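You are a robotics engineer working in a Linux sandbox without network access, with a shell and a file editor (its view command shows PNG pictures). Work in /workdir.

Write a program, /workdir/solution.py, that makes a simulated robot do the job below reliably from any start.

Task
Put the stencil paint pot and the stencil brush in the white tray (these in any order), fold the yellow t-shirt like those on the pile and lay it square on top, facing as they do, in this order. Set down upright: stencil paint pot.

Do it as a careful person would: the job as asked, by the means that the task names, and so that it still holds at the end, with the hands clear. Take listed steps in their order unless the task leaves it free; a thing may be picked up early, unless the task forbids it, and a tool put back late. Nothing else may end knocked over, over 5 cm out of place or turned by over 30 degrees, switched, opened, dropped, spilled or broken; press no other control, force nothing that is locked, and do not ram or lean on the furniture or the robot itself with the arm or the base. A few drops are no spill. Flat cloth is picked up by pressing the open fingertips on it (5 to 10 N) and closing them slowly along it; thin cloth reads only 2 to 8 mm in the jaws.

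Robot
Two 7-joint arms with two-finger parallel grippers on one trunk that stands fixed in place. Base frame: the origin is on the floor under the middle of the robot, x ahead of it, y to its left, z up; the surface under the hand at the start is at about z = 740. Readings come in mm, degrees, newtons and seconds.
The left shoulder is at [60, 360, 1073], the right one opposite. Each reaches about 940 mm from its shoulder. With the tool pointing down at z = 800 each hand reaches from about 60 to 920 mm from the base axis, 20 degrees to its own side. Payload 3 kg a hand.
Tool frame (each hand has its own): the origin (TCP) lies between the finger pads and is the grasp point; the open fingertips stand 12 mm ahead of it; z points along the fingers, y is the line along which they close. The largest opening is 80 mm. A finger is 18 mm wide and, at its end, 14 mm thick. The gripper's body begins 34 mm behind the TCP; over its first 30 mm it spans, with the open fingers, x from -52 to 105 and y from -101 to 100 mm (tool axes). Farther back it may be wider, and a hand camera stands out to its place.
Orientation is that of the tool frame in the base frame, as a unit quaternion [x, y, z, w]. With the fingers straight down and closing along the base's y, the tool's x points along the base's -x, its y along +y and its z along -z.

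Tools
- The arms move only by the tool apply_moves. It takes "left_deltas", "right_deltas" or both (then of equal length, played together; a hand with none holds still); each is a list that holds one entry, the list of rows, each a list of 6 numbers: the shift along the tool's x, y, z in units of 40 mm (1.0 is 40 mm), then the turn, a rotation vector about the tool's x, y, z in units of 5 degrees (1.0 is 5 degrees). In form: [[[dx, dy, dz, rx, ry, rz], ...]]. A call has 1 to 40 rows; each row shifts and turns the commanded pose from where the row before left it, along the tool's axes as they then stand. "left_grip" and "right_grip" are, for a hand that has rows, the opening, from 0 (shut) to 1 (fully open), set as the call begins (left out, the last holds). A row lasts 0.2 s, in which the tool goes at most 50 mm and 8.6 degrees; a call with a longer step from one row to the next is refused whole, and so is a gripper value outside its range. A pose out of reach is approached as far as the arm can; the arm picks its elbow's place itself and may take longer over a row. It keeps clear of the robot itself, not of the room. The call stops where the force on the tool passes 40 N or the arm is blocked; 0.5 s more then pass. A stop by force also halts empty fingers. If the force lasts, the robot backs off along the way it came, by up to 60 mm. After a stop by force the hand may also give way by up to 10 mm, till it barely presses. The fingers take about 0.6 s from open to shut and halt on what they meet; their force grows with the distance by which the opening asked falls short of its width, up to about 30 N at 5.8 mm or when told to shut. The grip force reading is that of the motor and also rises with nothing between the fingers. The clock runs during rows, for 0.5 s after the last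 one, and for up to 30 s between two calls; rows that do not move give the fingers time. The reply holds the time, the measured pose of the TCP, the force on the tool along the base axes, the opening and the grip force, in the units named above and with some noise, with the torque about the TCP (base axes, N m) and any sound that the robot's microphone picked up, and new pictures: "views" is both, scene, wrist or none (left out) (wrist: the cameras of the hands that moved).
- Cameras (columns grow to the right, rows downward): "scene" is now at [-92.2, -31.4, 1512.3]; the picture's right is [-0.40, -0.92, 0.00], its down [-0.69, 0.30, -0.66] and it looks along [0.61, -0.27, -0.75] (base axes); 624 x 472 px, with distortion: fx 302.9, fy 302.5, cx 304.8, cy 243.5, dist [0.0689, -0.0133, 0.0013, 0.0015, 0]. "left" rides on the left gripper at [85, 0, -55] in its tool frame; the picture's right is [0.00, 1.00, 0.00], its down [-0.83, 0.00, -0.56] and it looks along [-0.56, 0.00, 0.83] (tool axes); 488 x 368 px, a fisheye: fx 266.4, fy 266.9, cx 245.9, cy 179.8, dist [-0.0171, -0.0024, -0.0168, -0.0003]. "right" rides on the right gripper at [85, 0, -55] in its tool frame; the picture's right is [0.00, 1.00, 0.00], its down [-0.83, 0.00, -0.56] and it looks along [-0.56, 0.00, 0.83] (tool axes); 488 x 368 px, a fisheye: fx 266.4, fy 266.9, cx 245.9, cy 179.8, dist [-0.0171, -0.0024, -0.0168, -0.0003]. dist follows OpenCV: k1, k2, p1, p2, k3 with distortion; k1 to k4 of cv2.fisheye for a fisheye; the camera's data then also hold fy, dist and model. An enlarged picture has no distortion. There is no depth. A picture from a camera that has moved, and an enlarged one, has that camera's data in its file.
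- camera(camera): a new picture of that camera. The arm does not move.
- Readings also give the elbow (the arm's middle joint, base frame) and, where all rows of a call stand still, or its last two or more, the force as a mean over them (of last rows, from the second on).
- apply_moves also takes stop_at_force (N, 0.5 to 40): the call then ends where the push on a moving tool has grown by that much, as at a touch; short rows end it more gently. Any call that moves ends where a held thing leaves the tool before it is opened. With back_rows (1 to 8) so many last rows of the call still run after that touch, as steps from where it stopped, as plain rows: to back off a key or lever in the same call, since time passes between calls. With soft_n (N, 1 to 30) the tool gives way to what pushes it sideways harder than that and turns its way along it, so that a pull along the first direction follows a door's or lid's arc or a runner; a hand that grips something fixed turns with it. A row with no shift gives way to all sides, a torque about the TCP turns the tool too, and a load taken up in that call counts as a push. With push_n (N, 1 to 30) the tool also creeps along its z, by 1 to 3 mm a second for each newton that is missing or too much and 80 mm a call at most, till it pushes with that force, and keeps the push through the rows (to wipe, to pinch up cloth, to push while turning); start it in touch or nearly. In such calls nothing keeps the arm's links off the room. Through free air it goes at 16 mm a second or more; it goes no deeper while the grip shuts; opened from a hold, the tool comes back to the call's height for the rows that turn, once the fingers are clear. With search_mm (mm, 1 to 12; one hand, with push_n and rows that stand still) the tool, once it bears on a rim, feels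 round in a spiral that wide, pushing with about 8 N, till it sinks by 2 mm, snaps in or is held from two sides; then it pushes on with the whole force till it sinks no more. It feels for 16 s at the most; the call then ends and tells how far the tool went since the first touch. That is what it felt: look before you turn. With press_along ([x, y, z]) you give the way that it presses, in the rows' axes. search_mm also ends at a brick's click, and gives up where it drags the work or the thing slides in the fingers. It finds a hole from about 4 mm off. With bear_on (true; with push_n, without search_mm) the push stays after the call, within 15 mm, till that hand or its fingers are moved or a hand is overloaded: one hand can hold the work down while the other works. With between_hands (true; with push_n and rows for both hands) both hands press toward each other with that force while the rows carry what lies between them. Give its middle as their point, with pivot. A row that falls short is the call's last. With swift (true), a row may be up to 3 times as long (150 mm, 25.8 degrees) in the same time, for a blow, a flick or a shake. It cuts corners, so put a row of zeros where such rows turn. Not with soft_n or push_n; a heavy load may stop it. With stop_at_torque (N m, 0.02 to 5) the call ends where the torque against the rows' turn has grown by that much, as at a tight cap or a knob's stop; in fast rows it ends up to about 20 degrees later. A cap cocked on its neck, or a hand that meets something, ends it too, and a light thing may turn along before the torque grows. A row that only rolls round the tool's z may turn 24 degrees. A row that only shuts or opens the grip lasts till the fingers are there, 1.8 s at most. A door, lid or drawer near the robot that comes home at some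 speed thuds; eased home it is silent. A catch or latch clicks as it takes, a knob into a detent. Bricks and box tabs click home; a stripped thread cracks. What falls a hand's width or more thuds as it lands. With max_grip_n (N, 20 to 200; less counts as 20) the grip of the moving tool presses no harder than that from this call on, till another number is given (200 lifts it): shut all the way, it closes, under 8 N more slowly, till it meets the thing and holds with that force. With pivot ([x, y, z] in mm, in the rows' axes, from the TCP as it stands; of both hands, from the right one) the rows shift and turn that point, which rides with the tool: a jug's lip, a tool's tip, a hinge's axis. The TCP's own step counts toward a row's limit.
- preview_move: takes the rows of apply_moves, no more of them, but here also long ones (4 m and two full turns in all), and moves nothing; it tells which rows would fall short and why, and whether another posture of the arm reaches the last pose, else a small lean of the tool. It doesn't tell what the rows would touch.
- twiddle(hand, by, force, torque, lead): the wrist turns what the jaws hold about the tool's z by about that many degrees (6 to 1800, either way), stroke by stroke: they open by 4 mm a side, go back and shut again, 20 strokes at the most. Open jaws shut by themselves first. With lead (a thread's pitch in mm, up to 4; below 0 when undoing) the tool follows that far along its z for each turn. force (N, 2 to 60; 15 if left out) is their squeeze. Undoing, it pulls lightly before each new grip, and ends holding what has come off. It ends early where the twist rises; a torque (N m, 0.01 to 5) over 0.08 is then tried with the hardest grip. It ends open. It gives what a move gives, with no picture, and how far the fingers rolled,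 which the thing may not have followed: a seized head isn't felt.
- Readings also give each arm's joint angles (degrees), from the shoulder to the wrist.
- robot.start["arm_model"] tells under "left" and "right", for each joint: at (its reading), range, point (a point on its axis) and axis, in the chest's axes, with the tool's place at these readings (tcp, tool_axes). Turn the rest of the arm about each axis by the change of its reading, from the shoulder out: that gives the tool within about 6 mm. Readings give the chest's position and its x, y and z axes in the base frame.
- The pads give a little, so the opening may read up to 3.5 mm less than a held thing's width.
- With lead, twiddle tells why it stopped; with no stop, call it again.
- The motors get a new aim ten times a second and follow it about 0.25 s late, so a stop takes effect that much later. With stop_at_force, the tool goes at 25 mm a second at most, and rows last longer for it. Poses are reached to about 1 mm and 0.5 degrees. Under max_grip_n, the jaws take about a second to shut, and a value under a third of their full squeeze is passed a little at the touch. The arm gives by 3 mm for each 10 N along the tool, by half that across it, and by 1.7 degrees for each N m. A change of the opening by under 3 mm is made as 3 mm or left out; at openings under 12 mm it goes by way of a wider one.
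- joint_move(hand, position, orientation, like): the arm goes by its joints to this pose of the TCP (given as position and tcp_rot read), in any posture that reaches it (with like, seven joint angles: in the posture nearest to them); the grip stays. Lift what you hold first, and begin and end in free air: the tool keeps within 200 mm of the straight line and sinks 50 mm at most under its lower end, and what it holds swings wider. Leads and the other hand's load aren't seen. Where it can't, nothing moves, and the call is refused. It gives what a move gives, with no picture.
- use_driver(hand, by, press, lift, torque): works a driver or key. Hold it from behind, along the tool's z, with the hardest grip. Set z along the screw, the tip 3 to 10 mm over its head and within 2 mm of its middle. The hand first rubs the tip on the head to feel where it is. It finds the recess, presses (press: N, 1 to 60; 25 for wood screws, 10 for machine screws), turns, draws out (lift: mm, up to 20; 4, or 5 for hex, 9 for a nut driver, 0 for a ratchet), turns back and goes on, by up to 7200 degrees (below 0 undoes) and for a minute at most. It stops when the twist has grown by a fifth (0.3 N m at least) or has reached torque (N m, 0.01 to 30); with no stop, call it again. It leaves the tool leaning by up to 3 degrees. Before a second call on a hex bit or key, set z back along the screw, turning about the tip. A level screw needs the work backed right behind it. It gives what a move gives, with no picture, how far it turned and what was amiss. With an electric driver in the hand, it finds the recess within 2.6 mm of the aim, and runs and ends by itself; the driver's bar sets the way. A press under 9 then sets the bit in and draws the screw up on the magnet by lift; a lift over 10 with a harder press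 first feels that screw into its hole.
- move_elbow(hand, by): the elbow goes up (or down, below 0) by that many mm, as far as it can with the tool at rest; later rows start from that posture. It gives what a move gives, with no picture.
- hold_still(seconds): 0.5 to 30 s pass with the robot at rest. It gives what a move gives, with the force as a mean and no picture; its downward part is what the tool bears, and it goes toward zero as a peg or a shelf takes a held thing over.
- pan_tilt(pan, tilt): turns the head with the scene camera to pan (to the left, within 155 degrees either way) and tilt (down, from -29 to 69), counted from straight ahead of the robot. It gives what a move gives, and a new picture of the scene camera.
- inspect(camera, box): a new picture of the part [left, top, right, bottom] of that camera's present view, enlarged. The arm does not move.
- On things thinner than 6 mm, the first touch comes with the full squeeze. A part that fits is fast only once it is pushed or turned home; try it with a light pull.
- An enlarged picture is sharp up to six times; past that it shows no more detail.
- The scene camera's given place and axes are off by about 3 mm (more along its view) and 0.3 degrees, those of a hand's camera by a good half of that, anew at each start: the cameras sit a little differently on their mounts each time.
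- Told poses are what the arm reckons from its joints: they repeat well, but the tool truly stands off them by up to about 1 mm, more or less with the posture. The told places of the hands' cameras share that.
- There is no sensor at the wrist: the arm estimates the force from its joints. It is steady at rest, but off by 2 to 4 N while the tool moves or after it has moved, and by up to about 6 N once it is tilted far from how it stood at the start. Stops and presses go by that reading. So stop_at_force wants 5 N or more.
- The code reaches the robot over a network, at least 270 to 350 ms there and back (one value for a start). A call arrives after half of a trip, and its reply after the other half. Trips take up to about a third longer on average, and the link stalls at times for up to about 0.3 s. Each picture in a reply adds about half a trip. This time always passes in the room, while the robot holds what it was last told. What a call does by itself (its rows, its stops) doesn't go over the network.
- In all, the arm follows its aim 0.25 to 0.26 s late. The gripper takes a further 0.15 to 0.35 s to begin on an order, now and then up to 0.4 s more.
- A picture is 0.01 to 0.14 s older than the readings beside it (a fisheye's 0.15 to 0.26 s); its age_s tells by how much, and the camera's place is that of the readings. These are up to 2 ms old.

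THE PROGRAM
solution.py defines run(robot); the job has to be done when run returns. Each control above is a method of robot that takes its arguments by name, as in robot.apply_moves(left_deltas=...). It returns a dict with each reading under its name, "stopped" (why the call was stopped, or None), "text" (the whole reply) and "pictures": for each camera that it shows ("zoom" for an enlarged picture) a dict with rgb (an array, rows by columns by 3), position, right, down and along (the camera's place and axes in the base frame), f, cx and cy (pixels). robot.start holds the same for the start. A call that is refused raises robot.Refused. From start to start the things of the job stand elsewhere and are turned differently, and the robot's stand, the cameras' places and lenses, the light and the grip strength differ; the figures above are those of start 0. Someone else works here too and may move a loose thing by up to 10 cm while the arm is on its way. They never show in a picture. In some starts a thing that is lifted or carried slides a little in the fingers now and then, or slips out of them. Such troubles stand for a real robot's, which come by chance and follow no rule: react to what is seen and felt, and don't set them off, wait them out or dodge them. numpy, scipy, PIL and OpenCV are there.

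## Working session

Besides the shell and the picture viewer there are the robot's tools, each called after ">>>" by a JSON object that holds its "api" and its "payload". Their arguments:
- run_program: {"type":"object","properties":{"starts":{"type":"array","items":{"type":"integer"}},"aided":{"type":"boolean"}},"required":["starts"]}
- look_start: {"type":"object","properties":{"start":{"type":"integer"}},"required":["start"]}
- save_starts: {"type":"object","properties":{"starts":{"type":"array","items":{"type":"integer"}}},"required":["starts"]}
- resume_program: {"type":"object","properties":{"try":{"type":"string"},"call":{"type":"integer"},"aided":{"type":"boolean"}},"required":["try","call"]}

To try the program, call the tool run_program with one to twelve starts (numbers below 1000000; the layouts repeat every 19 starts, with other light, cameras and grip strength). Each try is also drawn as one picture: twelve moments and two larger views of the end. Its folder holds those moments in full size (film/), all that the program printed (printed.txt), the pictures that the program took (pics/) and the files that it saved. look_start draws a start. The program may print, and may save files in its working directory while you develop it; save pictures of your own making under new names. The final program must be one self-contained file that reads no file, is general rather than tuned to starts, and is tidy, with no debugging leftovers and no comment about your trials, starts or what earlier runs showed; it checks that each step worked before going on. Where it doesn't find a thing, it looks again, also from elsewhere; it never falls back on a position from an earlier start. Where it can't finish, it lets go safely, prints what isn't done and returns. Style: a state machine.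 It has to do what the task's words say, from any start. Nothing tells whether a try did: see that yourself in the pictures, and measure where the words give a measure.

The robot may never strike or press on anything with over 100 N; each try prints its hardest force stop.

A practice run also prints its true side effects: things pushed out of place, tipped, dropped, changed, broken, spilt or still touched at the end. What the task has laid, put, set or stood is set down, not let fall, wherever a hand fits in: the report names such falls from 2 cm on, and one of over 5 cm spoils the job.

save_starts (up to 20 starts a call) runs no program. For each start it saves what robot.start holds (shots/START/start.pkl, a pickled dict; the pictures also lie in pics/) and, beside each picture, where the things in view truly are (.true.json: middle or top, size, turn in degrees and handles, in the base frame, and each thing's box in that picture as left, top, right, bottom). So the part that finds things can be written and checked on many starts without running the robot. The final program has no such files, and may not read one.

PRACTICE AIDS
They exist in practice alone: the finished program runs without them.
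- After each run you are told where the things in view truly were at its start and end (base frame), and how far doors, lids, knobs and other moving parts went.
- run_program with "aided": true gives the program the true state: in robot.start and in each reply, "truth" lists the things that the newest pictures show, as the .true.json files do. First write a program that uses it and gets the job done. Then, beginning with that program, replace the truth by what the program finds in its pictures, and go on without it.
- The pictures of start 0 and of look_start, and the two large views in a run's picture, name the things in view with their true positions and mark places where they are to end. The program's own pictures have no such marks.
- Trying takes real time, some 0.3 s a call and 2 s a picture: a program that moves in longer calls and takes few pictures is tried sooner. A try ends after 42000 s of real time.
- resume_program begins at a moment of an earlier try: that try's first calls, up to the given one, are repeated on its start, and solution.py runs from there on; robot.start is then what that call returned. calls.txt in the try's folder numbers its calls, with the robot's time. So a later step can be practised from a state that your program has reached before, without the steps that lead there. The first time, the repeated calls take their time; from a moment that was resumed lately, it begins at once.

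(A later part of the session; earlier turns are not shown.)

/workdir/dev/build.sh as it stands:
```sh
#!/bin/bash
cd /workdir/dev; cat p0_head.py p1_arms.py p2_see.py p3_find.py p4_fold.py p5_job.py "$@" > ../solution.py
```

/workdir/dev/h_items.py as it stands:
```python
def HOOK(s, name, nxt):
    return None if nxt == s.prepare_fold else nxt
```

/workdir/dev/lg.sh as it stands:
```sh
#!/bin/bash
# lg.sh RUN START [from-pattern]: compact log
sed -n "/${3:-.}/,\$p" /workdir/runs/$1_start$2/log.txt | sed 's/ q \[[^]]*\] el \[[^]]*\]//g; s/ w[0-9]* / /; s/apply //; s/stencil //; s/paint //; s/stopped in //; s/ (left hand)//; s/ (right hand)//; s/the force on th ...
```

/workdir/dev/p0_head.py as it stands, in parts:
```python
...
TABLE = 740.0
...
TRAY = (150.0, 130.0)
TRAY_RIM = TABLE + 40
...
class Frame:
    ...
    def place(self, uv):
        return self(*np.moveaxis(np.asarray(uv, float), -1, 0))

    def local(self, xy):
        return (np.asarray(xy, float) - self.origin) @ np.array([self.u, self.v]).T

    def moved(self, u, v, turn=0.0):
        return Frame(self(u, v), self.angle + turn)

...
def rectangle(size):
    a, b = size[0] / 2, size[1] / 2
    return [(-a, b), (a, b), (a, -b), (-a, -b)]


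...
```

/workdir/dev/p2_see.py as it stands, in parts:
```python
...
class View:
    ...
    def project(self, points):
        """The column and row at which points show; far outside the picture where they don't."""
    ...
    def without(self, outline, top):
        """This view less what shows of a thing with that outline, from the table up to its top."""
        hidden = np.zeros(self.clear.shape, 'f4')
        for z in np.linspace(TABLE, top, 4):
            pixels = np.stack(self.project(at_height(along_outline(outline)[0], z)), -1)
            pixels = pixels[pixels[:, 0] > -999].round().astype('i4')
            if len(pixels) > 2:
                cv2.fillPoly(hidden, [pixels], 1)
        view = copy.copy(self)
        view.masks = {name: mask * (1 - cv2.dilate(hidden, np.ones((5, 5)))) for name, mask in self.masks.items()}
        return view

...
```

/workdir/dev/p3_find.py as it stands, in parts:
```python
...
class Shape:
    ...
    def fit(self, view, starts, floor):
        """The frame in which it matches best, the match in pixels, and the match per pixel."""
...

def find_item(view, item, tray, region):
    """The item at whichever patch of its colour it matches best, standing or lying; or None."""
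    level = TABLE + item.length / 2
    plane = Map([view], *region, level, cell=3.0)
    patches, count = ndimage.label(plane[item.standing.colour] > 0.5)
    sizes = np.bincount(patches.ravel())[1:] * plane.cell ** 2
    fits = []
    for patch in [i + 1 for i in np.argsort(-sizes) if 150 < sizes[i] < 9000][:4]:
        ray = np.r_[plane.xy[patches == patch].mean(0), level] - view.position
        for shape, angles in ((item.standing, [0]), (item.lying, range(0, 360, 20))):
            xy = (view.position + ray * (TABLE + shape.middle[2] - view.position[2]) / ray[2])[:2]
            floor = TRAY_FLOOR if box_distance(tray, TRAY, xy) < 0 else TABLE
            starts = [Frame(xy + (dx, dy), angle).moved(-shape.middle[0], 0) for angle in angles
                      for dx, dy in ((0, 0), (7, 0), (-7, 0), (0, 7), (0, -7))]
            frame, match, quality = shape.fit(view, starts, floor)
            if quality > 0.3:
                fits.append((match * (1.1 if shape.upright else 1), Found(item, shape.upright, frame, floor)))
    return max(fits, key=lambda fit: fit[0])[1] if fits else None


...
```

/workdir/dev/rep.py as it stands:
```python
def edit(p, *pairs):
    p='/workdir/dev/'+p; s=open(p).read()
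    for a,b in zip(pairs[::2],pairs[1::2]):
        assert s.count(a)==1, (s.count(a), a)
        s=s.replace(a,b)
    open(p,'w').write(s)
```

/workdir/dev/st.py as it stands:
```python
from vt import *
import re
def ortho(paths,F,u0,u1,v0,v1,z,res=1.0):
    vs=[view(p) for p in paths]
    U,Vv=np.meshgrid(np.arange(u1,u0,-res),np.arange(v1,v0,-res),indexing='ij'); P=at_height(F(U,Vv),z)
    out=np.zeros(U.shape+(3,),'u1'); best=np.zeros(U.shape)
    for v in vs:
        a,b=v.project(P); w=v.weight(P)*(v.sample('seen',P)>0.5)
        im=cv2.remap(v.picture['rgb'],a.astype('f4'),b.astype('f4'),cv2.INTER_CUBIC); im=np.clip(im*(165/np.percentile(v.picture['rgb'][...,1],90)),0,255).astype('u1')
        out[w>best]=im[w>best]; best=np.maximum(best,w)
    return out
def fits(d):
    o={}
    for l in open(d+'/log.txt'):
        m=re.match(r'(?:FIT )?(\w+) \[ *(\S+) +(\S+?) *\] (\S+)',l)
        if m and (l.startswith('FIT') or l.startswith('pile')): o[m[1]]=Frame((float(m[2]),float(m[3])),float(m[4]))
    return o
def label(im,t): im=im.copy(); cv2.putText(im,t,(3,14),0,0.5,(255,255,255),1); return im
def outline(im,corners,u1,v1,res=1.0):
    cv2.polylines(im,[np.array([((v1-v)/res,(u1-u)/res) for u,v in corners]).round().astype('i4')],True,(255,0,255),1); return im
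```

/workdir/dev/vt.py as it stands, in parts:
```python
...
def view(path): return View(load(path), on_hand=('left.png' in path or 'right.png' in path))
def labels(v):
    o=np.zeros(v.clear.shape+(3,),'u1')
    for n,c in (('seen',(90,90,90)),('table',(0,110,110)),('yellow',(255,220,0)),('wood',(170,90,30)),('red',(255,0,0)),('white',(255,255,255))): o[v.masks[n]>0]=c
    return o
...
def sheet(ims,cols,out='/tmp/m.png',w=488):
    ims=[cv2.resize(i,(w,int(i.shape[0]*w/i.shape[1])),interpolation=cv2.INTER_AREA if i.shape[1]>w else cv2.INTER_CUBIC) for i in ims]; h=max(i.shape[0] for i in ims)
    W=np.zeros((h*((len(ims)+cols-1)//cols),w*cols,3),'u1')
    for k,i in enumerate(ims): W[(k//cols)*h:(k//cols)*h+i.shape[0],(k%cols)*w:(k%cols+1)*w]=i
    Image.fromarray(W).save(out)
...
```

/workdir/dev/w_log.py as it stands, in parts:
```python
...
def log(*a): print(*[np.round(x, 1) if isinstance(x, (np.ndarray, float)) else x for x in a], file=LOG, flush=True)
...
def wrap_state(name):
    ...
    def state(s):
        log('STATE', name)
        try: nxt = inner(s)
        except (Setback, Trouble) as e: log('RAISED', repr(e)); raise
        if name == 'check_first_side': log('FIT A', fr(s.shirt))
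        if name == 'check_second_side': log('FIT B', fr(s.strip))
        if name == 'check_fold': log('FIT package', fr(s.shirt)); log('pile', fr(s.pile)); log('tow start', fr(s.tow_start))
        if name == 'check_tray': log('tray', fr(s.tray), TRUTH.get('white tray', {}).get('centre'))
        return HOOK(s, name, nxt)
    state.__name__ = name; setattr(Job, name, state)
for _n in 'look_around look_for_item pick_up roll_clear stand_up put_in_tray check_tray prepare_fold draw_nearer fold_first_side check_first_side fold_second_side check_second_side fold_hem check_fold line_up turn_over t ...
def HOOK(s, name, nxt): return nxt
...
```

>>> {"api": "run_program", "payload": {"starts": [123,124,126,127,128,130], "aided": true}}

```text
start 123: the program ran to its end; ended at 125 s after 46 calls; force stops 0; side effects: none; picture: runs/020_start123/film.png
truly, at the start (base frame, mm): stencil paint pot middle [482.0, 235.0, 766.0], turned -61.0 degrees; white tray inside top [712.0, 219.0, 744.0], turned -81.0 degrees; stencil brush middle [418.0, 282.0, 782.0], turned -26.0 degrees; yellow t-shirt middle [649.0, -182.0, 742.0], its own corners (two of the hem, then the upper outer ends) [[415.0, -19.0, 742.0], [420.0, -352.0, 742.0], [767.0, -433.0, 743.0], [759.0, 72.0, 743.0]], the middle of its top edge [852.0, -179.0, 742.0], 100% lying open; white tray middle [712.0, 219.0, 760.0], turned -81.0 degrees
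truly, at the end (base frame, mm): stencil paint pot middle [718.0, 187.0, 770.0], turned 113.0 degrees; white tray inside top [712.0, 219.0, 744.0], turned -81.0 degrees; stencil brush middle [731.0, 264.0, 786.0], turned -26.0 degrees; yellow t-shirt middle [649.0, -182.0, 742.0], its own corners (two of the hem, then the upper outer ends) [[415.0, -19.0, 742.0], [420.0, -352.0, 742.0], [767.0, -433.0, 742.0], [760.0, 72.0, 743.0]], the middle of its top edge [852.0, -179.0, 742.0], 100% lying open; white tray middle [712.0, 219.0, 760.0], turned -81.0 degrees; folded yellow t-shirt middle [692.0, -670.0, 771.0], turned -56.0 degrees; folded yellow t-shirt middle [697.0, -664.0, 750.0], turned -58.0 degrees
Not done: fold the t-shirt; lay the t-shirt square on the pile

start 124: the program ran to its end; ended at 115 s after 44 calls; force stops 0; side effects: none; picture: runs/020_start124/film.png
truly, at the start (base frame, mm): stencil paint pot middle [502.0, 141.0, 766.0], turned -115.0 degrees; white tray inside top [725.0, 143.0, 744.0], turned -78.0 degrees; stencil brush middle [563.0, 131.0, 782.0], turned 163.0 degrees; yellow t-shirt middle [666.0, -267.0, 742.0], its own corners (two of the hem, then the upper outer ends) [[406.0, -150.0, 742.0], [473.0, -476.0, 742.0], [829.0, -491.0, 743.0], [726.0, 3.0, 743.0]], the middle of its top edge [865.0, -226.0, 742.0], 100% lying open; white tray middle [725.0, 143.0, 760.0], turned -78.0 degrees; folded yellow t-shirt middle [554.0, -647.0, 771.0], turned -58.0 degrees; folded yellow t-shirt middle [560.0, -642.0, 750.0], turned -60.0 degrees
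truly, at the end (base frame, mm): stencil paint pot middle [733.0, 106.0, 770.0], turned -22.0 degrees; white tray inside top [723.0, 139.0, 744.0], turned -77.0 degrees; stencil brush middle [744.0, 185.0, 786.0], turned 168.0 degrees; yellow t-shirt middle [666.0, -267.0, 742.0], its own corners (two of the hem, then the upper outer ends) [[406.0, -150.0, 742.0], [473.0, -476.0, 742.0], [829.0, -491.0, 742.0], [726.0, 3.0, 742.0]], the middle of its top edge [865.0, -226.0, 742.0], 100% lying open; white tray middle [723.0, 139.0, 760.0], turned -77.0 degrees; folded yellow t-shirt middle [554.0, -647.0, 771.0], turned -58.0 degrees; folded yellow t-shirt middle [560.0, -642.0, 750.0], turned -60.0 degrees
Not done: fold the t-shirt; lay the t-shirt square on the pile

start 126: the program ran to its end; ended at 153 s after 61 calls; force stops 0; side effects: none; picture: runs/020_start126/film.png
truly, at the start (base frame, mm): stencil paint pot middle [455.0, 146.0, 766.0], turned 61.0 degrees; white tray inside top [719.0, 194.0, 744.0], turned -69.0 degrees; stencil brush middle [702.0, 20.0, 782.0], turned -135.0 degrees; yellow t-shirt middle [748.0, -288.0, 742.0], its own corners (two of the hem, then the upper outer ends) [[504.0, -142.0, 742.0], [532.0, -474.0, 742.0], [884.0, -530.0, 743.0], [841.0, -27.0, 743.0]], the middle of its top edge [950.0, -271.0, 742.0], 100% lying open; white tray middle [719.0, 194.0, 760.0], turned -69.0 degrees
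truly, at the end (base frame, mm): stencil paint pot middle [725.0, 158.0, 770.0], turned -151.0 degrees; white tray inside top [713.0, 191.0, 744.0], turned -69.0 degrees; stencil brush middle [729.0, 238.0, 786.0], turned -136.0 degrees; yellow t-shirt middle [748.0, -288.0, 742.0], its own corners (two of the hem, then the upper outer ends) [[504.0, -142.0, 742.0], [532.0, -474.0, 742.0], [884.0, -530.0, 743.0], [841.0, -27.0, 743.0]], the middle of its top edge [950.0, -271.0, 742.0], 100% lying open; white tray middle [713.0, 191.0, 760.0], turned -69.0 degrees; folded yellow t-shirt middle [708.0, -666.0, 771.0], turned -77.0 degrees; folded yellow t-shirt middle [718.0, -654.0, 750.0], turned -79.0 degrees
Setback: the stencil paint pot is no longer where it was seen
Not done: fold the t-shirt; lay the t-shirt square on the pile

start 127: the program ran to its end; ended at 136 s after 54 calls; force stops 0; side effects: none; picture: runs/020_start127/film.png
truly, at the start (base frame, mm): stencil paint pot middle [520.0, 82.0, 766.0], turned -129.0 degrees; white tray inside top [683.0, 113.0, 744.0], turned -79.0 degrees; stencil brush middle [620.0, 295.0, 782.0], turned -145.0 degrees; yellow t-shirt middle [681.0, -292.0, 742.0], its own corners (two of the hem, then the upper outer ends) [[444.0, -133.0, 742.0], [455.0, -466.0, 742.0], [804.0, -540.0, 743.0], [787.0, -36.0, 743.0]], the middle of its top edge [884.0, -285.0, 742.0], 100% lying open; white tray middle [683.0, 113.0, 760.0], turned -79.0 degrees
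truly, at the end (base frame, mm): stencil paint pot middle [690.0, 80.0, 770.0], turned -40.0 degrees; white tray inside top [684.0, 109.0, 744.0], turned -79.0 degrees; stencil brush middle [701.0, 155.0, 786.0], turned -146.0 degrees; yellow t-shirt middle [681.0, -292.0, 742.0], its own corners (two of the hem, then the upper outer ends) [[444.0, -133.0, 742.0], [455.0, -466.0, 742.0], [804.0, -540.0, 743.0], [787.0, -36.0, 743.0]], the middle of its top edge [884.0, -285.0, 742.0], 100% lying open; white tray middle [684.0, 109.0, 760.0], turned -79.0 degrees; folded yellow t-shirt middle [607.0, -716.0, 771.0], turned -113.0 degrees; folded yellow t-shirt middle [616.0, -711.0, 750.0], turned -116.0 degrees
Not done: fold the t-shirt; lay the t-shirt square on the pile

start 128: the program ran to its end; ended at 330 s after 85 calls; force stops 0; side effects: tee paint was dropped, not set down; stencil paint pot was let fall 5 cm into its place; picture: runs/020_start128/film.png
truly, at the start (base frame, mm): stencil paint pot middle [637.0, -23.0, 766.0], turned 65.0 degrees; white tray inside top [681.0, 295.0, 744.0], turned -145.0 degrees; stencil brush middle [486.0, -1.0, 782.0], turned 99.0 degrees; yellow t-shirt middle [672.0, -275.0, 742.0], its own corners (two of the hem, then the upper outer ends) [[417.0, -148.0, 742.0], [470.0, -476.0, 742.0], [826.0, -505.0, 743.0], [745.0, -7.0, 743.0]], the middle of its top edge [872.0, -242.0, 742.0], 100% lying open; white tray middle [681.0, 295.0, 760.0], turned -145.0 degrees
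truly, at the end (base frame, mm): stencil paint pot middle [684.0, 253.0, 765.0], turned 24.0 degrees; white tray inside top [683.0, 292.0, 744.0], turned -145.0 degrees; stencil brush middle [486.0, -1.0, 782.0], turned 99.0 degrees; yellow t-shirt middle [672.0, -275.0, 742.0], its own corners (two of the hem, then the upper outer ends) [[417.0, -148.0, 742.0], [470.0, -476.0, 742.0], [826.0, -505.0, 743.0], [745.0, -7.0, 743.0]], the middle of its top edge [872.0, -242.0, 742.0], 100% lying open; folded yellow t-shirt middle [534.0, -635.0, 771.0], turned -62.0 degrees; folded yellow t-shirt middle [541.0, -631.0, 750.0], turned -65.0 degrees; white tray middle [683.0, 292.0, 760.0], turned -145.0 degrees
Setback: the stencil paint pot does not stay in place
Setback: the stencil paint pot does not stay in place
Setback: the stencil paint pot does not stay in place
Setback: the stencil paint pot does not stay in place
Setback: the stencil paint pot does not stay in place
Setback: the stencil paint pot does not stay in place
Stopping: too many attempts to pick up
Not done: put the stencil paint pot in the tray; put the stencil brush in the tray; fold the t-shirt; lay the t-shirt square on the pile

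start 130: the program ran to its end; ended at 111 s after 43 calls; force stops 0; side effects: none; picture: runs/020_start130/film.png
truly, at the start (base frame, mm): stencil paint pot middle [534.0, -41.0, 766.0], turned -77.0 degrees; white tray inside top [646.0, 127.0, 744.0], turned -155.0 degrees; stencil brush middle [706.0, -57.0, 782.0], turned -21.0 degrees; yellow t-shirt middle [753.0, -383.0, 742.0], its own corners (two of the hem, then the upper outer ends) [[507.0, -239.0, 742.0], [538.0, -567.0, 741.0], [891.0, -624.0, 743.0], [844.0, -122.0, 743.0]], the middle of its top edge [955.0, -365.0, 742.0], 100% lying open; white tray middle [646.0, 127.0, 760.0], turned -155.0 degrees
truly, at the end (base frame, mm): stencil paint pot middle [646.0, 98.0, 770.0], turned -115.0 degrees; white tray inside top [646.0, 126.0, 744.0], turned -155.0 degrees; stencil brush middle [669.0, 169.0, 786.0], turned -25.0 degrees; yellow t-shirt middle [753.0, -383.0, 742.0], its own corners (two of the hem, then the upper outer ends) [[507.0, -239.0, 742.0], [538.0, -567.0, 741.0], [891.0, -624.0, 743.0], [844.0, -122.0, 743.0]], the middle of its top edge [955.0, -365.0, 742.0], 100% lying open; white tray middle [646.0, 126.0, 760.0], turned -155.0 degrees; folded yellow t-shirt middle [618.0, -662.0, 772.0], turned -105.0 degrees; folded yellow t-shirt middle [627.0, -661.0, 751.0], turned -107.0 degrees
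Not done: fold the t-shirt; lay the t-shirt square on the pile
```

```bash
cd /workdir && dev/lg.sh 020 128 'STATE look_for' | head -14; echo; dev/lg.sh 020 126 'STATE look_for' | head -42 | cut -c1-100; grep -c roll_clear runs/020_*/log.txt
```

```text
STATE look_for_item
11 t 29.5 | l 541 210 1100 0 -0 -0 F-0.5 gap 44.6 | r 570 -480 1100 -0 0 0 F0.4 gap 45.0  scene right left
item pot (False, '[666.1 243.9] 294.2') truth ([667.0, 247.0, 765.0], 90) ERR 3.2
STATE pick_up
12 t 35.2 | l 666 244 901 114 0 0 F-1.0 gap 75.6  left
item pot (False, '[666.6 246.8] 291.7') truth ([667.0, 247.0, 765.0], 90) ERR 0.5
13 t 37.6 | l 666 247 838 112 -0 -0 F-0.3 gap 75.6  left
item pot (False, '[666.3 246.6] 292.2') truth ([667.0, 247.0, 765.0], 90) ERR 0.8
14 t 39.1 | l 666 247 838 112 0 0 F0.0 gap 75.6 
STATE roll_clear
15 t 40.9 | l 658 243 820 112 -0 0 F1.0 gap 0.0 
16 t 44.2 | l 659 243 797 112 -0 0 F0.8 gap 0.0 STOP row 12: force changed by as muc
17 t 47.0 | l 691 256 798 112 -0 -0 F5.8 gap 0.0 
STATE pick_up

STATE look_for_item
11 t 33.7 | l 540 210 1101 0 -0 0 F-0.2 gap 44.6 | r 570 -480 1100 -0 0 -0 F1.7 gap 44.9  scene righ
item pot (False, '[701.2 145.1] 225.2') truth ([704.0, 145.0, 765.0], 90) ERR 2.8
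STATE pick_up
12 t 37.5 | l 711 155 899 45 -0 -0 F-0.7 gap 75.6  left
item pot (False, '[701.4 145.2] 224.6') truth ([704.0, 145.0, 765.0], 90) ERR 2.6
13 t 39.9 | l 712 156 838 45 -0 -0 F-0.4 gap 75.6  left
item pot (False, '[701.5 144.6] 224.6') truth ([704.0, 145.0, 765.0], 90) ERR 2.6
14 t 41.4 | l 712 156 838 45 0 -0 F0.2 gap 75.6 
STATE roll_clear
15 t 42.9 | l 708 137 821 45 -0 0 F0.1 gap 0.0 
16 t 46.1 | l 708 138 798 45 -0 -0 F0.6 gap 0.0 STOP row 12: force changed by as muc
17 t 49.0 | l 682 164 798 45 0 -0 F5.5 gap 0.0 
STATE pick_up
18 t 51.1 | l 711 154 898 45 -0 0 F0.0 gap 76.2  left
item pot (False, '[690.6 158.8] 221.9') truth ([694.0, 159.0, 765.0], 90) ERR 3.4
19 t 53.4 | l 691 159 839 42 -0 -0 F-0.2 gap 76.2  left
item pot (False, '[690.6 158.7] 222.1') truth ([694.0, 159.0, 765.0], 90) ERR 3.4
20 t 54.9 | l 691 159 837 42 -0 -0 F0.8 gap 76.2 
STATE roll_clear
21 t 56.6 | l 696 152 820 42 0 0 F0.8 gap 0.0 
22 t 59.8 | l 697 151 798 42 -0 -0 F1.9 gap 0.0 STOP row 11: force changed by as muc
23 t 62.7 | l 673 179 797 42 0 -0 F3.5 gap 0.0 
STATE pick_up
24 t 64.8 | l 690 158 901 42 -0 0 F0.4 gap 76.2  left
item pot (False, '[686.8 166.8] 221.3') truth ([690.0, 167.0, 765.0], 90) ERR 3.2
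25 t 67.3 | l 687 166 838 41 -0 -0 F0.7 gap 54.1  left
item pot (False, '[686.6 166.7] 221.1') truth ([690.0, 167.0, 765.0], 90) ERR 3.4
26 t 68.8 | l 686 167 838 41 -0 -0 F-0.4 gap 54.1 
27 t 72.5 | l 687 167 768 41 0 0 F2.5 gap 54.1 
28 t 74.4 | l 686 167 768 41 0 0 F2.1 gap 40.9 
STATE stand_up
29 t 81.0 | l 567 67 804 -107 18 59 F1.1 gap 40.9 
30 t 82.9 | l 566 68 782 -107 18 59 F0.8 gap 40.9 
31 t 85.0 | l 567 67 776 -107 18 59 F2.2 gap 40.9 STOP row 7: force changed by as much
32 t 86.3 | l 567 67 776 -107 18 59 F1.8 gap 54.8 
33 t 89.4 | l 566 66 920 -108 0 0 F-1.1 gap 54.8 
STATE pick_up
34 t 92.5 | l 567 68 900 -60 -0 -0 F0.8 gap 75.9  left
item pot (True, '[565.8  75.5] 2.3') truth ([567.0, 73.0, 766.0], 0) ERR 2.8
35 t 94.6 | l 565 75 838 -59 0 0 F0.6 gap 75.9  left
item pot None truth ([628.0, 25.0, 766.0], 0) 
runs/020_start123/log.txt:0
runs/020_start124/log.txt:0
runs/020_start126/log.txt:2
runs/020_start127/log.txt:2
runs/020_start128/log.txt:1
runs/020_start130/log.txt:0
```

```bash
cd /workdir && dev/lg.sh 020 128 'STATE roll' | sed -n 5,16p | cut -c1-100; cd dev; rm -f /tmp/m.png; python3 - <<'EOF'
from st import *
P=sorted(glob.glob('/workdir/runs/020_start128/pics/*_left.png'))
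ims=[]
for n in (7,8,9):
    v=view(P[n]); a,b=v.project(np.array([(684,253,765)],float)); ims+=[cv2.getRectSubPix(i,(160,160),(int(a[0]),int(b[0]))) for i in (v.picture['rgb'],labels(v))]
sheet(ims,6,w=220)
EOF
```

```text
STATE pick_up
18 t 49.1 | l 667 247 899 112 -0 -0 F0.6 gap 76.1  left
item pot (False, '[683.9 251.8] 293.8') truth ([684.0, 253.0, 765.0], 90) ERR 1.2
19 t 51.7 | l 684 252 838 114 0 0 F0.6 gap 54.2  left
item pot (False, '[679.2 261.4] 114.2') truth ([684.0, 253.0, 765.0], 90) ERR 9.7
20 t 58.4 | l 679 261 900 -66 -0 0 F0.5 gap 54.2  left
item pot (False, '[682.7 250.8] 293.4') truth ([684.0, 253.0, 765.0], 90) ERR 2.5
21 t 65.1 | l 682 251 901 113 0 -0 F0.5 gap 54.2  left
item pot (False, '[684.1 251.9] 293.5') truth ([684.0, 253.0, 765.0], 90) ERR 1.1
22 t 67.5 | l 684 252 838 113 -0 0 F0.5 gap 54.2  left
item pot (False, '[679.7 261.8] 113.6') truth ([684.0, 253.0, 765.0], 90) ERR 9.8
23 t 74.3 | l 680 262 900 -66 0 0 F-2.2 gap 54.2  left
```

View /tmp/m.png

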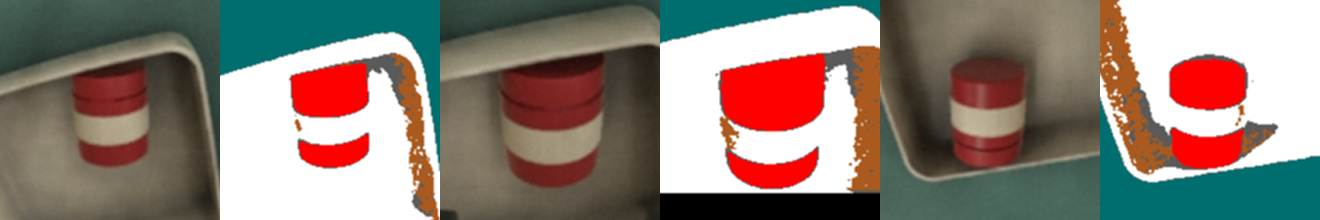

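```bash
cd /workdir/dev && python3 - <<'EOF'
from rep import edit
edit('p2_see.py',"for z in np.linspace(TABLE, top, 4):","for z in np.linspace(TABLE, top, 12):")
edit('p3_find.py',
'''def find_item(view, item, tray, region):
''','''def without_near_walls(view, tray):
    """The view less the walls that hide what is in the tray."""
    for side, (along, across) in enumerate((TRAY, TRAY[::-1]) * 2):
        wall = tray.moved(0, 0, 90 * side).moved(along / 2 - 2, 0)
        if wall.local(view.position[:2])[0] > 0:
            view = view.without(wall.place(rectangle((5, across))), TRAY_RIM)
    return view


def find_item(view, item, tray, region):
''',
'''            frame, match, quality = shape.fit(view, starts, floor)
''','''            frame, match, quality = shape.fit(view if floor == TABLE else without_near_walls(view, tray), starts, floor)
''')
EOF
OMP_NUM_THREADS=1 python3 t23.py lying 019 020 | cut -c1-330; OMP_NUM_THREADS=1 python3 t23.py all 016 018 | cut -c1-150
```

```text
100 Su4 Su6 u7 u7 SL129:4 L129:5 L128:5 L162:6 u5 u6 u8
101 Su3 Su2 u2 u2 u1 u1 u1 u2
102 Su3 Su2 u1 u1 u2 u1 u1 u1
103 Su6 Su8 u3 u3 u4 u3 u3 u5
104 SL-55:34! Su1 u1 u1 u2 u1 u1 u1 Su1 u0 u1 u1
105 Su2 Su2 u1 u1 u1 u1 u0 u1
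106 Su3 Su2 u2 u2 u2 u3 u2 u1
t95 SNone SNone Su1 u2 u3 u2 u2 u2 u2
t96 Su2 Su4 u3 u3 u2 u2 u2 u4
t97 Su3 Su3 u2 u2 u2 u3 u2 u3
t98 Su2 Su2 u0 u0 u1 u2 u1 u1
t99 Su3 Su5 u1 u1 u0 u2 u1 u2
114 SNone SNone Su4 u3 u2 u4 u2 u2 Su3 u2 u2 u3
115 Su1 Su2 u2 u1 u1 u1 u1 Su2 u1 u0 u2
118 Su2 Su2 u1 u1 u1 u2 u2 Su2 u2 u1 u1
119 Su2 Su1 u2 u2 SL38:4 L39:1 L39:2 SL15:3 L15:2 L15:3 L-16:2 u1 u1 Su1 u2 u3 u2
120 Su6 Su6 u2 u1 u2 u4 u3 Su7 u3 u2 u2
122 Su2 Su5 u1 u1 u1 u2 u2 Su4 u2 u2 u2
123 Su4 Su4 u2 u2 u4 u1 u0 Su4 u2 u1 u3
125 Su3 Su2 u1 u2 u2 u2 u2 Su4 u3 u3 u2multiprocessing.pool.RemoteTraceback: 
"""
Traceback (most recent call last):
  File "/workdir/dev/t23.py", line 7, in job
    m=re.search(r'^tray \[ *(\S+) +(\S+?) *\] (\S+)','\n'.join(L),re.M); tray=Frame((float(m[1]),float(m[2])),float(m[3])); survey=False; sh=None
                                                                                           ~^^^
TypeError: 'NoneType' object is not subscriptable
"""

The above exception was the direct cause of the following exception:

Traceback (most recent call last):
  File "/workdir/dev/t23.py", line 21, in <module>
    with Pool(2) as p: print('\n'.join(p.map(job,sorted(sum((glob.glob(f'/workdir/runs/{r}_*') for r in sys.argv[2:]),[])))))
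                                       ~~~~~^^^^^^^^^^^^^^^^^^^^^^^^^^^^^^^^^^^^^^^^^^^^^^^^^^^^^^^^^^^^^^^^^^^^^^^^^^^^^^^
TypeError: 'NoneType' object is not subscriptable
```

```bash
cd /workdir/dev && sed -i "s/tray=Frame((float(m\[1\]),float(m\[2\])),float(m\[3\])); survey/tray=Frame((float(m[1]),float(m[2])),float(m[3])) if m else Frame((683,292),-145); survey/" t23.py; OMP_NUM_THREADS=1 python3 t23.py lying 020 | cut -c1-230
```

```text
123 SL-120:4 L-123:2 L-124:2
124 SL-104:6 L-108:2 L-108:1
126 SL-135:3 L-135:2 L-135:3 L-137:3 L-138:4 L-139:3 L-139:4
127 SL-96:7 L-96:1 L-96:1 L-97:1 L-96:1 L-96:2 L-96:1
128 SL-65:3 L-68:0 L-67:1 L-66:1 L-66:1 L-66:2 L-66:1 L-66:0 L-66:3 L-66:1 L-66:1 SL-64:3 L-66:1 L-66:1 L-65:2 L-67:1 L-66:1 L-66:3 L-66:1 L-65:1 SL-66:3 L-66:2 L-66:1 L-66:3 L-66:1 L-66:0 L-66:3 L-66:1 L-66:1 SL-65:3 L-66:1 L-66:
130 SL135:1 L136:1 L136:1
```

```bash
cd /workdir/dev && python3 - <<'EOF'
from rep import edit
edit('w_log.py',"        return HOOK(s, name, nxt)\n","        if name in ('check_second_side', 'check_fold', 'line_up', 'check_pile'): log('TRUTH', TRUTH.get('yellow t-shirt'))\n        return HOOK(s, name, nxt)\n",
"        except (Setback, Trouble) as e: log('RAISED', repr(e)); raise","        except (Setback, Trouble) as e: log('RAISED', repr(e)); log('TRUTH', TRUTH.get('yellow t-shirt')); raise")
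EOF
./build.sh w_log.py && ./mk.sh 0 3 9 16
```

```text
Done.
start 0 calls 74 t 174 elbow y (395, 57, 1398) z (1089, 71, 'right')
Done.
start 3 calls 80 t 189 elbow y (359, 60, 1399) z (1061, 76, 'right')
Done.
start 9 calls 80 t 181 elbow y (412, 63, 1395) z (1101, 61, 'left')
Done.
start 16 calls 81 t 184 elbow y (372, 61, 1399) z (1095, 77, 'right')
```

>>> {"api": "run_program", "payload": {"starts": [133,134,135,136,137,138,139,140,141,142,143,144], "aided": true}}

```text
start 133: the program ran to its end; ended at 215 s after 79 calls; force stops 0; side effects: none; picture: runs/021_start133/film.png
truly, at the start (base frame, mm): stencil paint pot middle [577.0, 28.0, 766.0], turned 112.0 degrees; white tray inside top [755.0, 34.0, 744.0], turned -117.0 degrees; stencil brush middle [429.0, -153.0, 782.0], turned -145.0 degrees; yellow t-shirt middle [660.0, -396.0, 742.0], its own corners (two of the hem, then the upper outer ends) [[423.0, -236.0, 742.0], [433.0, -569.0, 742.0], [781.0, -645.0, 743.0], [767.0, -140.0, 743.0]], the middle of its top edge [862.0, -390.0, 742.0], 100% lying open; white tray middle [755.0, 34.0, 760.0], turned -117.0 degrees
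truly, at the end (base frame, mm): stencil paint pot middle [747.0, 4.0, 770.0], turned 105.0 degrees; white tray inside top [755.0, 34.0, 744.0], turned -117.0 degrees; stencil brush middle [748.0, 84.0, 786.0], turned -147.0 degrees; yellow t-shirt middle [559.0, -791.0, 793.0], its own corners (two of the hem, then the upper outer ends) [[670.0, -786.0, 788.0], [648.0, -858.0, 791.0], [581.0, -763.0, 789.0], [572.0, -866.0, 806.0]], the middle of its top edge [670.0, -825.0, 785.0], 28% lying open; folded yellow t-shirt middle [572.0, -803.0, 771.0], turned -112.0 degrees; folded yellow t-shirt middle [581.0, -799.0, 750.0], turned -115.0 degrees; white tray middle [755.0, 34.0, 760.0], turned -117.0 degrees
Setback: the arm was stopped in row 12 (left hand): the arm was blocked (forearm on something outside); the commanded pose is now the measured one
Done.

start 134: the program ran to its end; ended at 224 s after 81 calls; force stops 0; side effects: none; picture: runs/021_start134/film.png
truly, at the start (base frame, mm): stencil paint pot middle [467.0, 76.0, 766.0], turned 13.0 degrees; white tray inside top [764.0, 139.0, 744.0], turned -107.0 degrees; stencil brush middle [599.0, 117.0, 782.0], turned 178.0 degrees; yellow t-shirt middle [671.0, -240.0, 742.0], its own corners (two of the hem, then the upper outer ends) [[408.0, -131.0, 742.0], [484.0, -455.0, 742.0], [840.0, -460.0, 743.0], [725.0, 32.0, 743.0]], the middle of its top edge [869.0, -194.0, 742.0], 100% lying open; white tray middle [764.0, 139.0, 760.0], turned -107.0 degrees
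truly, at the end (base frame, mm): stencil paint pot middle [761.0, 108.0, 770.0], turned 15.0 degrees; white tray inside top [764.0, 139.0, 744.0], turned -107.0 degrees; stencil brush middle [749.0, 187.0, 786.0], turned -176.0 degrees; yellow t-shirt middle [532.0, -584.0, 793.0], its own corners (two of the hem, then the upper outer ends) [[638.0, -605.0, 787.0], [596.0, -668.0, 793.0], [558.0, -562.0, 790.0], [536.0, -660.0, 798.0]], the middle of its top edge [637.0, -634.0, 783.0], 28% lying open; folded yellow t-shirt middle [541.0, -590.0, 771.0], turned -115.0 degrees; folded yellow t-shirt middle [550.0, -585.0, 750.0], turned -118.0 degrees; white tray middle [764.0, 139.0, 760.0], turned -107.0 degrees
Done.

start 135: the program ran to its end; ended at 219 s after 81 calls; force stops 0; side effects: none; picture: runs/021_start135/film.png
truly, at the start (base frame, mm): stencil paint pot middle [426.0, 58.0, 766.0], turned -70.0 degrees; white tray inside top [802.0, 236.0, 744.0], turned -57.0 degrees; stencil brush middle [573.0, 248.0, 782.0], turned -64.0 degrees; yellow t-shirt middle [731.0, -197.0, 742.0], its own corners (two of the hem, then the upper outer ends) [[465.0, -96.0, 742.0], [550.0, -418.0, 742.0], [906.0, -412.0, 743.0], [777.0, 76.0, 743.0]], the middle of its top edge [927.0, -146.0, 742.0], 100% lying open; white tray middle [802.0, 236.0, 760.0], turned -57.0 degrees
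truly, at the end (base frame, mm): stencil paint pot middle [825.0, 208.0, 770.0], turned -70.0 degrees; white tray inside top [802.0, 236.0, 744.0], turned -57.0 degrees; stencil brush middle [807.0, 286.0, 786.0], turned -62.0 degrees; yellow t-shirt middle [608.0, -662.0, 795.0], its own corners (two of the hem, then the upper outer ends) [[708.0, -662.0, 788.0], [696.0, -720.0, 792.0], [635.0, -628.0, 790.0], [636.0, -727.0, 804.0]], the middle of its top edge [722.0, -681.0, 782.0], 26% lying open; folded yellow t-shirt middle [610.0, -667.0, 771.0], turned -104.0 degrees; folded yellow t-shirt middle [620.0, -667.0, 750.0], turned -107.0 degrees; white tray middle [802.0, 236.0, 760.0], turned -57.0 degrees
Done.

start 136: the program ran to its end; ended at 229 s after 82 calls; force stops 0; side effects: none; picture: runs/021_start136/film.png
truly, at the start (base frame, mm): stencil paint pot middle [471.0, 50.0, 766.0], turned -8.0 degrees; white tray inside top [819.0, 114.0, 744.0], turned -71.0 degrees; stencil brush middle [609.0, 90.0, 782.0], turned -15.0 degrees; yellow t-shirt middle [678.0, -316.0, 742.0], its own corners (two of the hem, then the upper outer ends) [[430.0, -176.0, 742.0], [466.0, -507.0, 742.0], [820.0, -554.0, 743.0], [764.0, -53.0, 743.0]], the middle of its top edge [880.0, -294.0, 742.0], 100% lying open; white tray middle [819.0, 114.0, 760.0], turned -71.0 degrees
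truly, at the end (base frame, mm): stencil paint pot middle [802.0, 105.0, 770.0], turned -4.0 degrees; white tray inside top [819.0, 114.0, 744.0], turned -71.0 degrees; stencil brush middle [817.0, 155.0, 786.0], turned -22.0 degrees; yellow t-shirt middle [766.0, -732.0, 793.0], its own corners (two of the hem, then the upper outer ends) [[868.0, -698.0, 785.0], [860.0, -789.0, 787.0], [778.0, -684.0, 790.0], [800.0, -800.0, 798.0]], the middle of its top edge [886.0, -743.0, 783.0], 28% lying open; folded yellow t-shirt middle [781.0, -737.0, 771.0], turned -92.0 degrees; folded yellow t-shirt middle [791.0, -736.0, 750.0], turned -95.0 degrees; white tray middle [819.0, 114.0, 760.0], turned -71.0 degrees
Setback: the arm was stopped in row 13 (left hand): the arm was blocked (forearm on something outside); the commanded pose is now the measured one
Done.

start 137: the program ran to its end; ended at 205 s after 78 calls; force stops 0; side effects: none; picture: runs/021_start137/film.png
truly, at the start (base frame, mm): stencil paint pot middle [642.0, 60.0, 766.0], turned -145.0 degrees; white tray inside top [805.0, 196.0, 744.0], turned -98.0 degrees; stencil brush middle [578.0, 274.0, 782.0], turned -46.0 degrees; yellow t-shirt middle [657.0, -246.0, 742.0], its own corners (two of the hem, then the upper outer ends) [[425.0, -80.0, 742.0], [426.0, -413.0, 742.0], [772.0, -498.0, 743.0], [771.0, 7.0, 743.0]], the middle of its top edge [860.0, -245.0, 742.0], 100% lying open; white tray middle [805.0, 196.0, 760.0], turned -98.0 degrees
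truly, at the end (base frame, mm): stencil paint pot middle [807.0, 161.0, 770.0], turned -145.0 degrees; white tray inside top [805.0, 196.0, 744.0], turned -98.0 degrees; stencil brush middle [835.0, 232.0, 786.0], turned -49.0 degrees; yellow t-shirt middle [694.0, -738.0, 793.0], its own corners (two of the hem, then the upper outer ends) [[781.0, -694.0, 789.0], [799.0, -747.0, 789.0], [686.0, -666.0, 796.0], [755.0, -786.0, 800.0]], the middle of its top edge [806.0, -703.0, 781.0], 27% lying open; folded yellow t-shirt middle [690.0, -726.0, 771.0], turned -63.0 degrees; folded yellow t-shirt middle [697.0, -721.0, 750.0], turned -66.0 degrees; white tray middle [805.0, 196.0, 760.0], turned -98.0 degrees
Done.

start 138: the program ran to its end; ended at 225 s after 79 calls; force stops 0; side effects: none; picture: runs/021_start138/film.png
truly, at the start (base frame, mm): stencil paint pot middle [559.0, 22.0, 766.0], turned 111.0 degrees; white tray inside top [725.0, 159.0, 744.0], turned -73.0 degrees; stencil brush middle [583.0, 368.0, 782.0], turned -22.0 degrees; yellow t-shirt middle [788.0, -217.0, 742.0], its own corners (two of the hem, then the upper outer ends) [[534.0, -88.0, 742.0], [585.0, -417.0, 742.0], [940.0, -448.0, 743.0], [862.0, 50.0, 743.0]], the middle of its top edge [989.0, -186.0, 742.0], 100% lying open; white tray middle [725.0, 159.0, 760.0], turned -73.0 degrees
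truly, at the end (base frame, mm): stencil paint pot middle [736.0, 126.0, 770.0], turned 113.0 degrees; white tray inside top [725.0, 159.0, 744.0], turned -73.0 degrees; stencil brush middle [744.0, 207.0, 786.0], turned -24.0 degrees; yellow t-shirt middle [607.0, -542.0, 795.0], its own corners (two of the hem, then the upper outer ends) [[707.0, -523.0, 787.0], [689.0, -609.0, 786.0], [634.0, -500.0, 791.0], [624.0, -616.0, 799.0]], the middle of its top edge [710.0, -593.0, 783.0], 27% lying open; folded yellow t-shirt middle [624.0, -537.0, 771.0], turned -100.0 degrees; folded yellow t-shirt middle [634.0, -539.0, 750.0], turned -103.0 degrees; white tray middle [725.0, 159.0, 760.0], turned -73.0 degrees
Done.

start 139: the program ran to its end; ended at 242 s after 87 calls; force stops 1, the hardest at 40 N; side effects: none; picture: runs/021_start139/film.png
truly, at the start (base frame, mm): stencil paint pot middle [473.0, 173.0, 766.0], turned -66.0 degrees; white tray inside top [731.0, 85.0, 744.0], turned -172.0 degrees; stencil brush middle [592.0, 1.0, 782.0], turned 94.0 degrees; yellow t-shirt middle [687.0, -309.0, 742.0], its own corners (two of the hem, then the upper outer ends) [[444.0, -161.0, 742.0], [469.0, -493.0, 742.0], [821.0, -552.0, 743.0], [783.0, -49.0, 743.0]], the middle of its top edge [890.0, -294.0, 742.0], 100% lying open; white tray middle [731.0, 85.0, 760.0], turned -172.0 degrees
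truly, at the end (base frame, mm): stencil paint pot middle [717.0, 62.0, 770.0], turned -66.0 degrees; white tray inside top [731.0, 85.0, 744.0], turned -172.0 degrees; stencil brush middle [766.0, 122.0, 786.0], turned 90.0 degrees; yellow t-shirt middle [730.0, -757.0, 794.0], its own corners (two of the hem, then the upper outer ends) [[837.0, -734.0, 788.0], [819.0, -812.0, 791.0], [744.0, -735.0, 795.0], [761.0, -824.0, 808.0]], the middle of its top edge [844.0, -774.0, 781.0], 27% lying open; folded yellow t-shirt middle [729.0, -769.0, 771.0], turned -103.0 degrees; folded yellow t-shirt middle [739.0, -770.0, 750.0], turned -106.0 degrees; white tray middle [731.0, 85.0, 760.0], turned -172.0 degrees
Setback: the arm was stopped in row 13 (left hand): the arm was blocked; the commanded pose is now the measured one
Setback: the arm was stopped in row 8 (right hand): the force on the tool passed its limit at 40 N (the readings are from after the stop); the commanded pose is now the measured one
Stopping: the t-shirt does not lie square on the pile
Not done: lay the t-shirt square on the pile

start 140: the program ran to its end; ended at 211 s after 76 calls; force stops 0; side effects: none; picture: runs/021_start140/film.png
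truly, at the start (base frame, mm): stencil paint pot middle [657.0, 348.0, 766.0], turned 115.0 degrees; white tray inside top [799.0, 147.0, 744.0], turned 121.0 degrees; stencil brush middle [608.0, 134.0, 782.0], turned 122.0 degrees; yellow t-shirt middle [626.0, -244.0, 742.0], its own corners (two of the hem, then the upper outer ends) [[379.0, -103.0, 742.0], [413.0, -434.0, 742.0], [766.0, -484.0, 743.0], [714.0, 18.0, 743.0]], the middle of its top edge [828.0, -224.0, 742.0], 100% lying open; white tray middle [799.0, 147.0, 760.0], turned 121.0 degrees
truly, at the end (base frame, mm): stencil paint pot middle [787.0, 120.0, 770.0], turned 115.0 degrees; white tray inside top [799.0, 147.0, 744.0], turned 121.0 degrees; stencil brush middle [806.0, 196.0, 786.0], turned 128.0 degrees; yellow t-shirt middle [521.0, -646.0, 795.0], its own corners (two of the hem, then the upper outer ends) [[619.0, -590.0, 787.0], [614.0, -702.0, 788.0], [529.0, -602.0, 796.0], [568.0, -700.0, 800.0]], the middle of its top edge [635.0, -636.0, 782.0], 28% lying open; folded yellow t-shirt middle [524.0, -647.0, 771.0], turned -83.0 degrees; folded yellow t-shirt middle [536.0, -638.0, 750.0], turned -86.0 degrees; white tray middle [799.0, 147.0, 760.0], turned 121.0 degrees
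Done.

start 141: the program ran to its end; ended at 241 s after 89 calls; force stops 1, the hardest at 77 N; side effects: none; picture: runs/021_start141/film.png
truly, at the start (base frame, mm): stencil paint pot middle [432.0, -70.0, 766.0], turned -68.0 degrees; white tray inside top [739.0, 61.0, 744.0], turned -83.0 degrees; stencil brush middle [530.0, 246.0, 782.0], turned 38.0 degrees; yellow t-shirt middle [743.0, -323.0, 742.0], its own corners (two of the hem, then the upper outer ends) [[504.0, -168.0, 742.0], [520.0, -501.0, 742.0], [870.0, -570.0, 743.0], [846.0, -66.0, 743.0]], the middle of its top edge [946.0, -314.0, 742.0], 100% lying open; white tray middle [739.0, 61.0, 760.0], turned -83.0 degrees
truly, at the end (base frame, mm): stencil paint pot middle [744.0, 32.0, 770.0], turned -67.0 degrees; white tray inside top [739.0, 66.0, 744.0], turned -82.0 degrees; stencil brush middle [760.0, 105.0, 786.0], turned 42.0 degrees; yellow t-shirt middle [619.0, -685.0, 795.0], its own corners (two of the hem, then the upper outer ends) [[726.0, -655.0, 792.0], [710.0, -744.0, 791.0], [636.0, -644.0, 790.0], [654.0, -750.0, 806.0]], the middle of its top edge [731.0, -693.0, 781.0], 28% lying open; folded yellow t-shirt middle [616.0, -688.0, 771.0], turned -95.0 degrees; folded yellow t-shirt middle [626.0, -690.0, 750.0], turned -98.0 degrees; white tray middle [739.0, 66.0, 760.0], turned -82.0 degrees
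Setback: the arm was stopped in row 13 (left hand): the arm was blocked (forearm on something outside); the commanded pose is now the measured one
Setback: the arm was stopped in row 9 (right hand): the force on the tool passed its limit at 77 N (the readings are from after the stop); the commanded pose is now the measured one
Stopping: the t-shirt does not lie square on the pile
Not done: lay the t-shirt square on the pile

start 142: the program ran to its end; ended at 216 s after 81 calls; force stops 0; side effects: none; picture: runs/021_start142/film.png
truly, at the start (base frame, mm): stencil paint pot middle [482.0, 235.0, 766.0], turned -61.0 degrees; white tray inside top [712.0, 219.0, 744.0], turned -81.0 degrees; stencil brush middle [418.0, 282.0, 782.0], turned -26.0 degrees; yellow t-shirt middle [649.0, -182.0, 742.0], its own corners (two of the hem, then the upper outer ends) [[415.0, -19.0, 742.0], [420.0, -352.0, 742.0], [767.0, -433.0, 743.0], [759.0, 72.0, 743.0]], the middle of its top edge [852.0, -179.0, 742.0], 100% lying open; white tray middle [712.0, 219.0, 760.0], turned -81.0 degrees
truly, at the end (base frame, mm): stencil paint pot middle [717.0, 185.0, 770.0], turned -57.0 degrees; white tray inside top [712.0, 219.0, 744.0], turned -81.0 degrees; stencil brush middle [733.0, 262.0, 786.0], turned -27.0 degrees; yellow t-shirt middle [682.0, -676.0, 794.0], its own corners (two of the hem, then the upper outer ends) [[740.0, -588.0, 791.0], [795.0, -658.0, 790.0], [671.0, -632.0, 793.0], [745.0, -707.0, 796.0]], the middle of its top edge [776.0, -611.0, 783.0], 28% lying open; folded yellow t-shirt middle [692.0, -670.0, 771.0], turned -56.0 degrees; folded yellow t-shirt middle [697.0, -664.0, 750.0], turned -58.0 degrees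; white tray middle [712.0, 219.0, 760.0], turned -81.0 degrees
Done.

start 143: the program ran to its end; ended at 202 s after 75 calls; force stops 0; side effects: none; picture: runs/021_start143/film.png
truly, at the start (base frame, mm): stencil paint pot middle [502.0, 141.0, 766.0], turned -115.0 degrees; white tray inside top [725.0, 142.0, 744.0], turned -78.0 degrees; stencil brush middle [563.0, 131.0, 782.0], turned 163.0 degrees; yellow t-shirt middle [666.0, -267.0, 742.0], its own corners (two of the hem, then the upper outer ends) [[406.0, -150.0, 742.0], [473.0, -476.0, 742.0], [829.0, -491.0, 743.0], [726.0, 3.0, 743.0]], the middle of its top edge [865.0, -226.0, 742.0], 100% lying open; white tray middle [725.0, 142.0, 760.0], turned -78.0 degrees
truly, at the end (base frame, mm): stencil paint pot middle [710.0, 106.0, 770.0], turned -122.0 degrees; white tray inside top [725.0, 142.0, 744.0], turned -78.0 degrees; stencil brush middle [745.0, 188.0, 786.0], turned 170.0 degrees; yellow t-shirt middle [547.0, -655.0, 796.0], its own corners (two of the hem, then the upper outer ends) [[605.0, -559.0, 792.0], [659.0, -646.0, 786.0], [541.0, -612.0, 790.0], [612.0, -687.0, 811.0]], the middle of its top edge [638.0, -595.0, 783.0], 27% lying open; folded yellow t-shirt middle [554.0, -647.0, 771.0], turned -58.0 degrees; folded yellow t-shirt middle [559.0, -642.0, 750.0], turned -60.0 degrees; white tray middle [725.0, 142.0, 760.0], turned -78.0 degrees
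Done.

start 144: the program ran to its end; ended at 214 s after 78 calls; force stops 0; side effects: none; picture: runs/021_start144/film.png
truly, at the start (base frame, mm): stencil paint pot middle [639.0, 10.0, 766.0], turned 168.0 degrees; white tray inside top [767.0, 199.0, 744.0], turned -112.0 degrees; stencil brush middle [508.0, 241.0, 782.0], turned 101.0 degrees; yellow t-shirt middle [696.0, -222.0, 742.0], its own corners (two of the hem, then the upper outer ends) [[440.0, -97.0, 742.0], [496.0, -425.0, 742.0], [852.0, -451.0, 743.0], [767.0, 46.0, 743.0]], the middle of its top edge [896.0, -187.0, 742.0], 100% lying open; white tray middle [767.0, 199.0, 760.0], turned -112.0 degrees
truly, at the end (base frame, mm): stencil paint pot middle [761.0, 171.0, 770.0], turned 172.0 degrees; white tray inside top [767.0, 199.0, 744.0], turned -112.0 degrees; stencil brush middle [756.0, 249.0, 786.0], turned 104.0 degrees; yellow t-shirt middle [622.0, -644.0, 797.0], its own corners (two of the hem, then the upper outer ends) [[704.0, -586.0, 788.0], [721.0, -689.0, 786.0], [632.0, -589.0, 791.0], [672.0, -697.0, 810.0]], the middle of its top edge [722.0, -622.0, 783.0], 25% lying open; folded yellow t-shirt middle [625.0, -636.0, 771.0], turned -76.0 degrees; folded yellow t-shirt middle [635.0, -624.0, 750.0], turned -79.0 degrees; white tray middle [767.0, 199.0, 760.0], turned -112.0 degrees
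Done.
```

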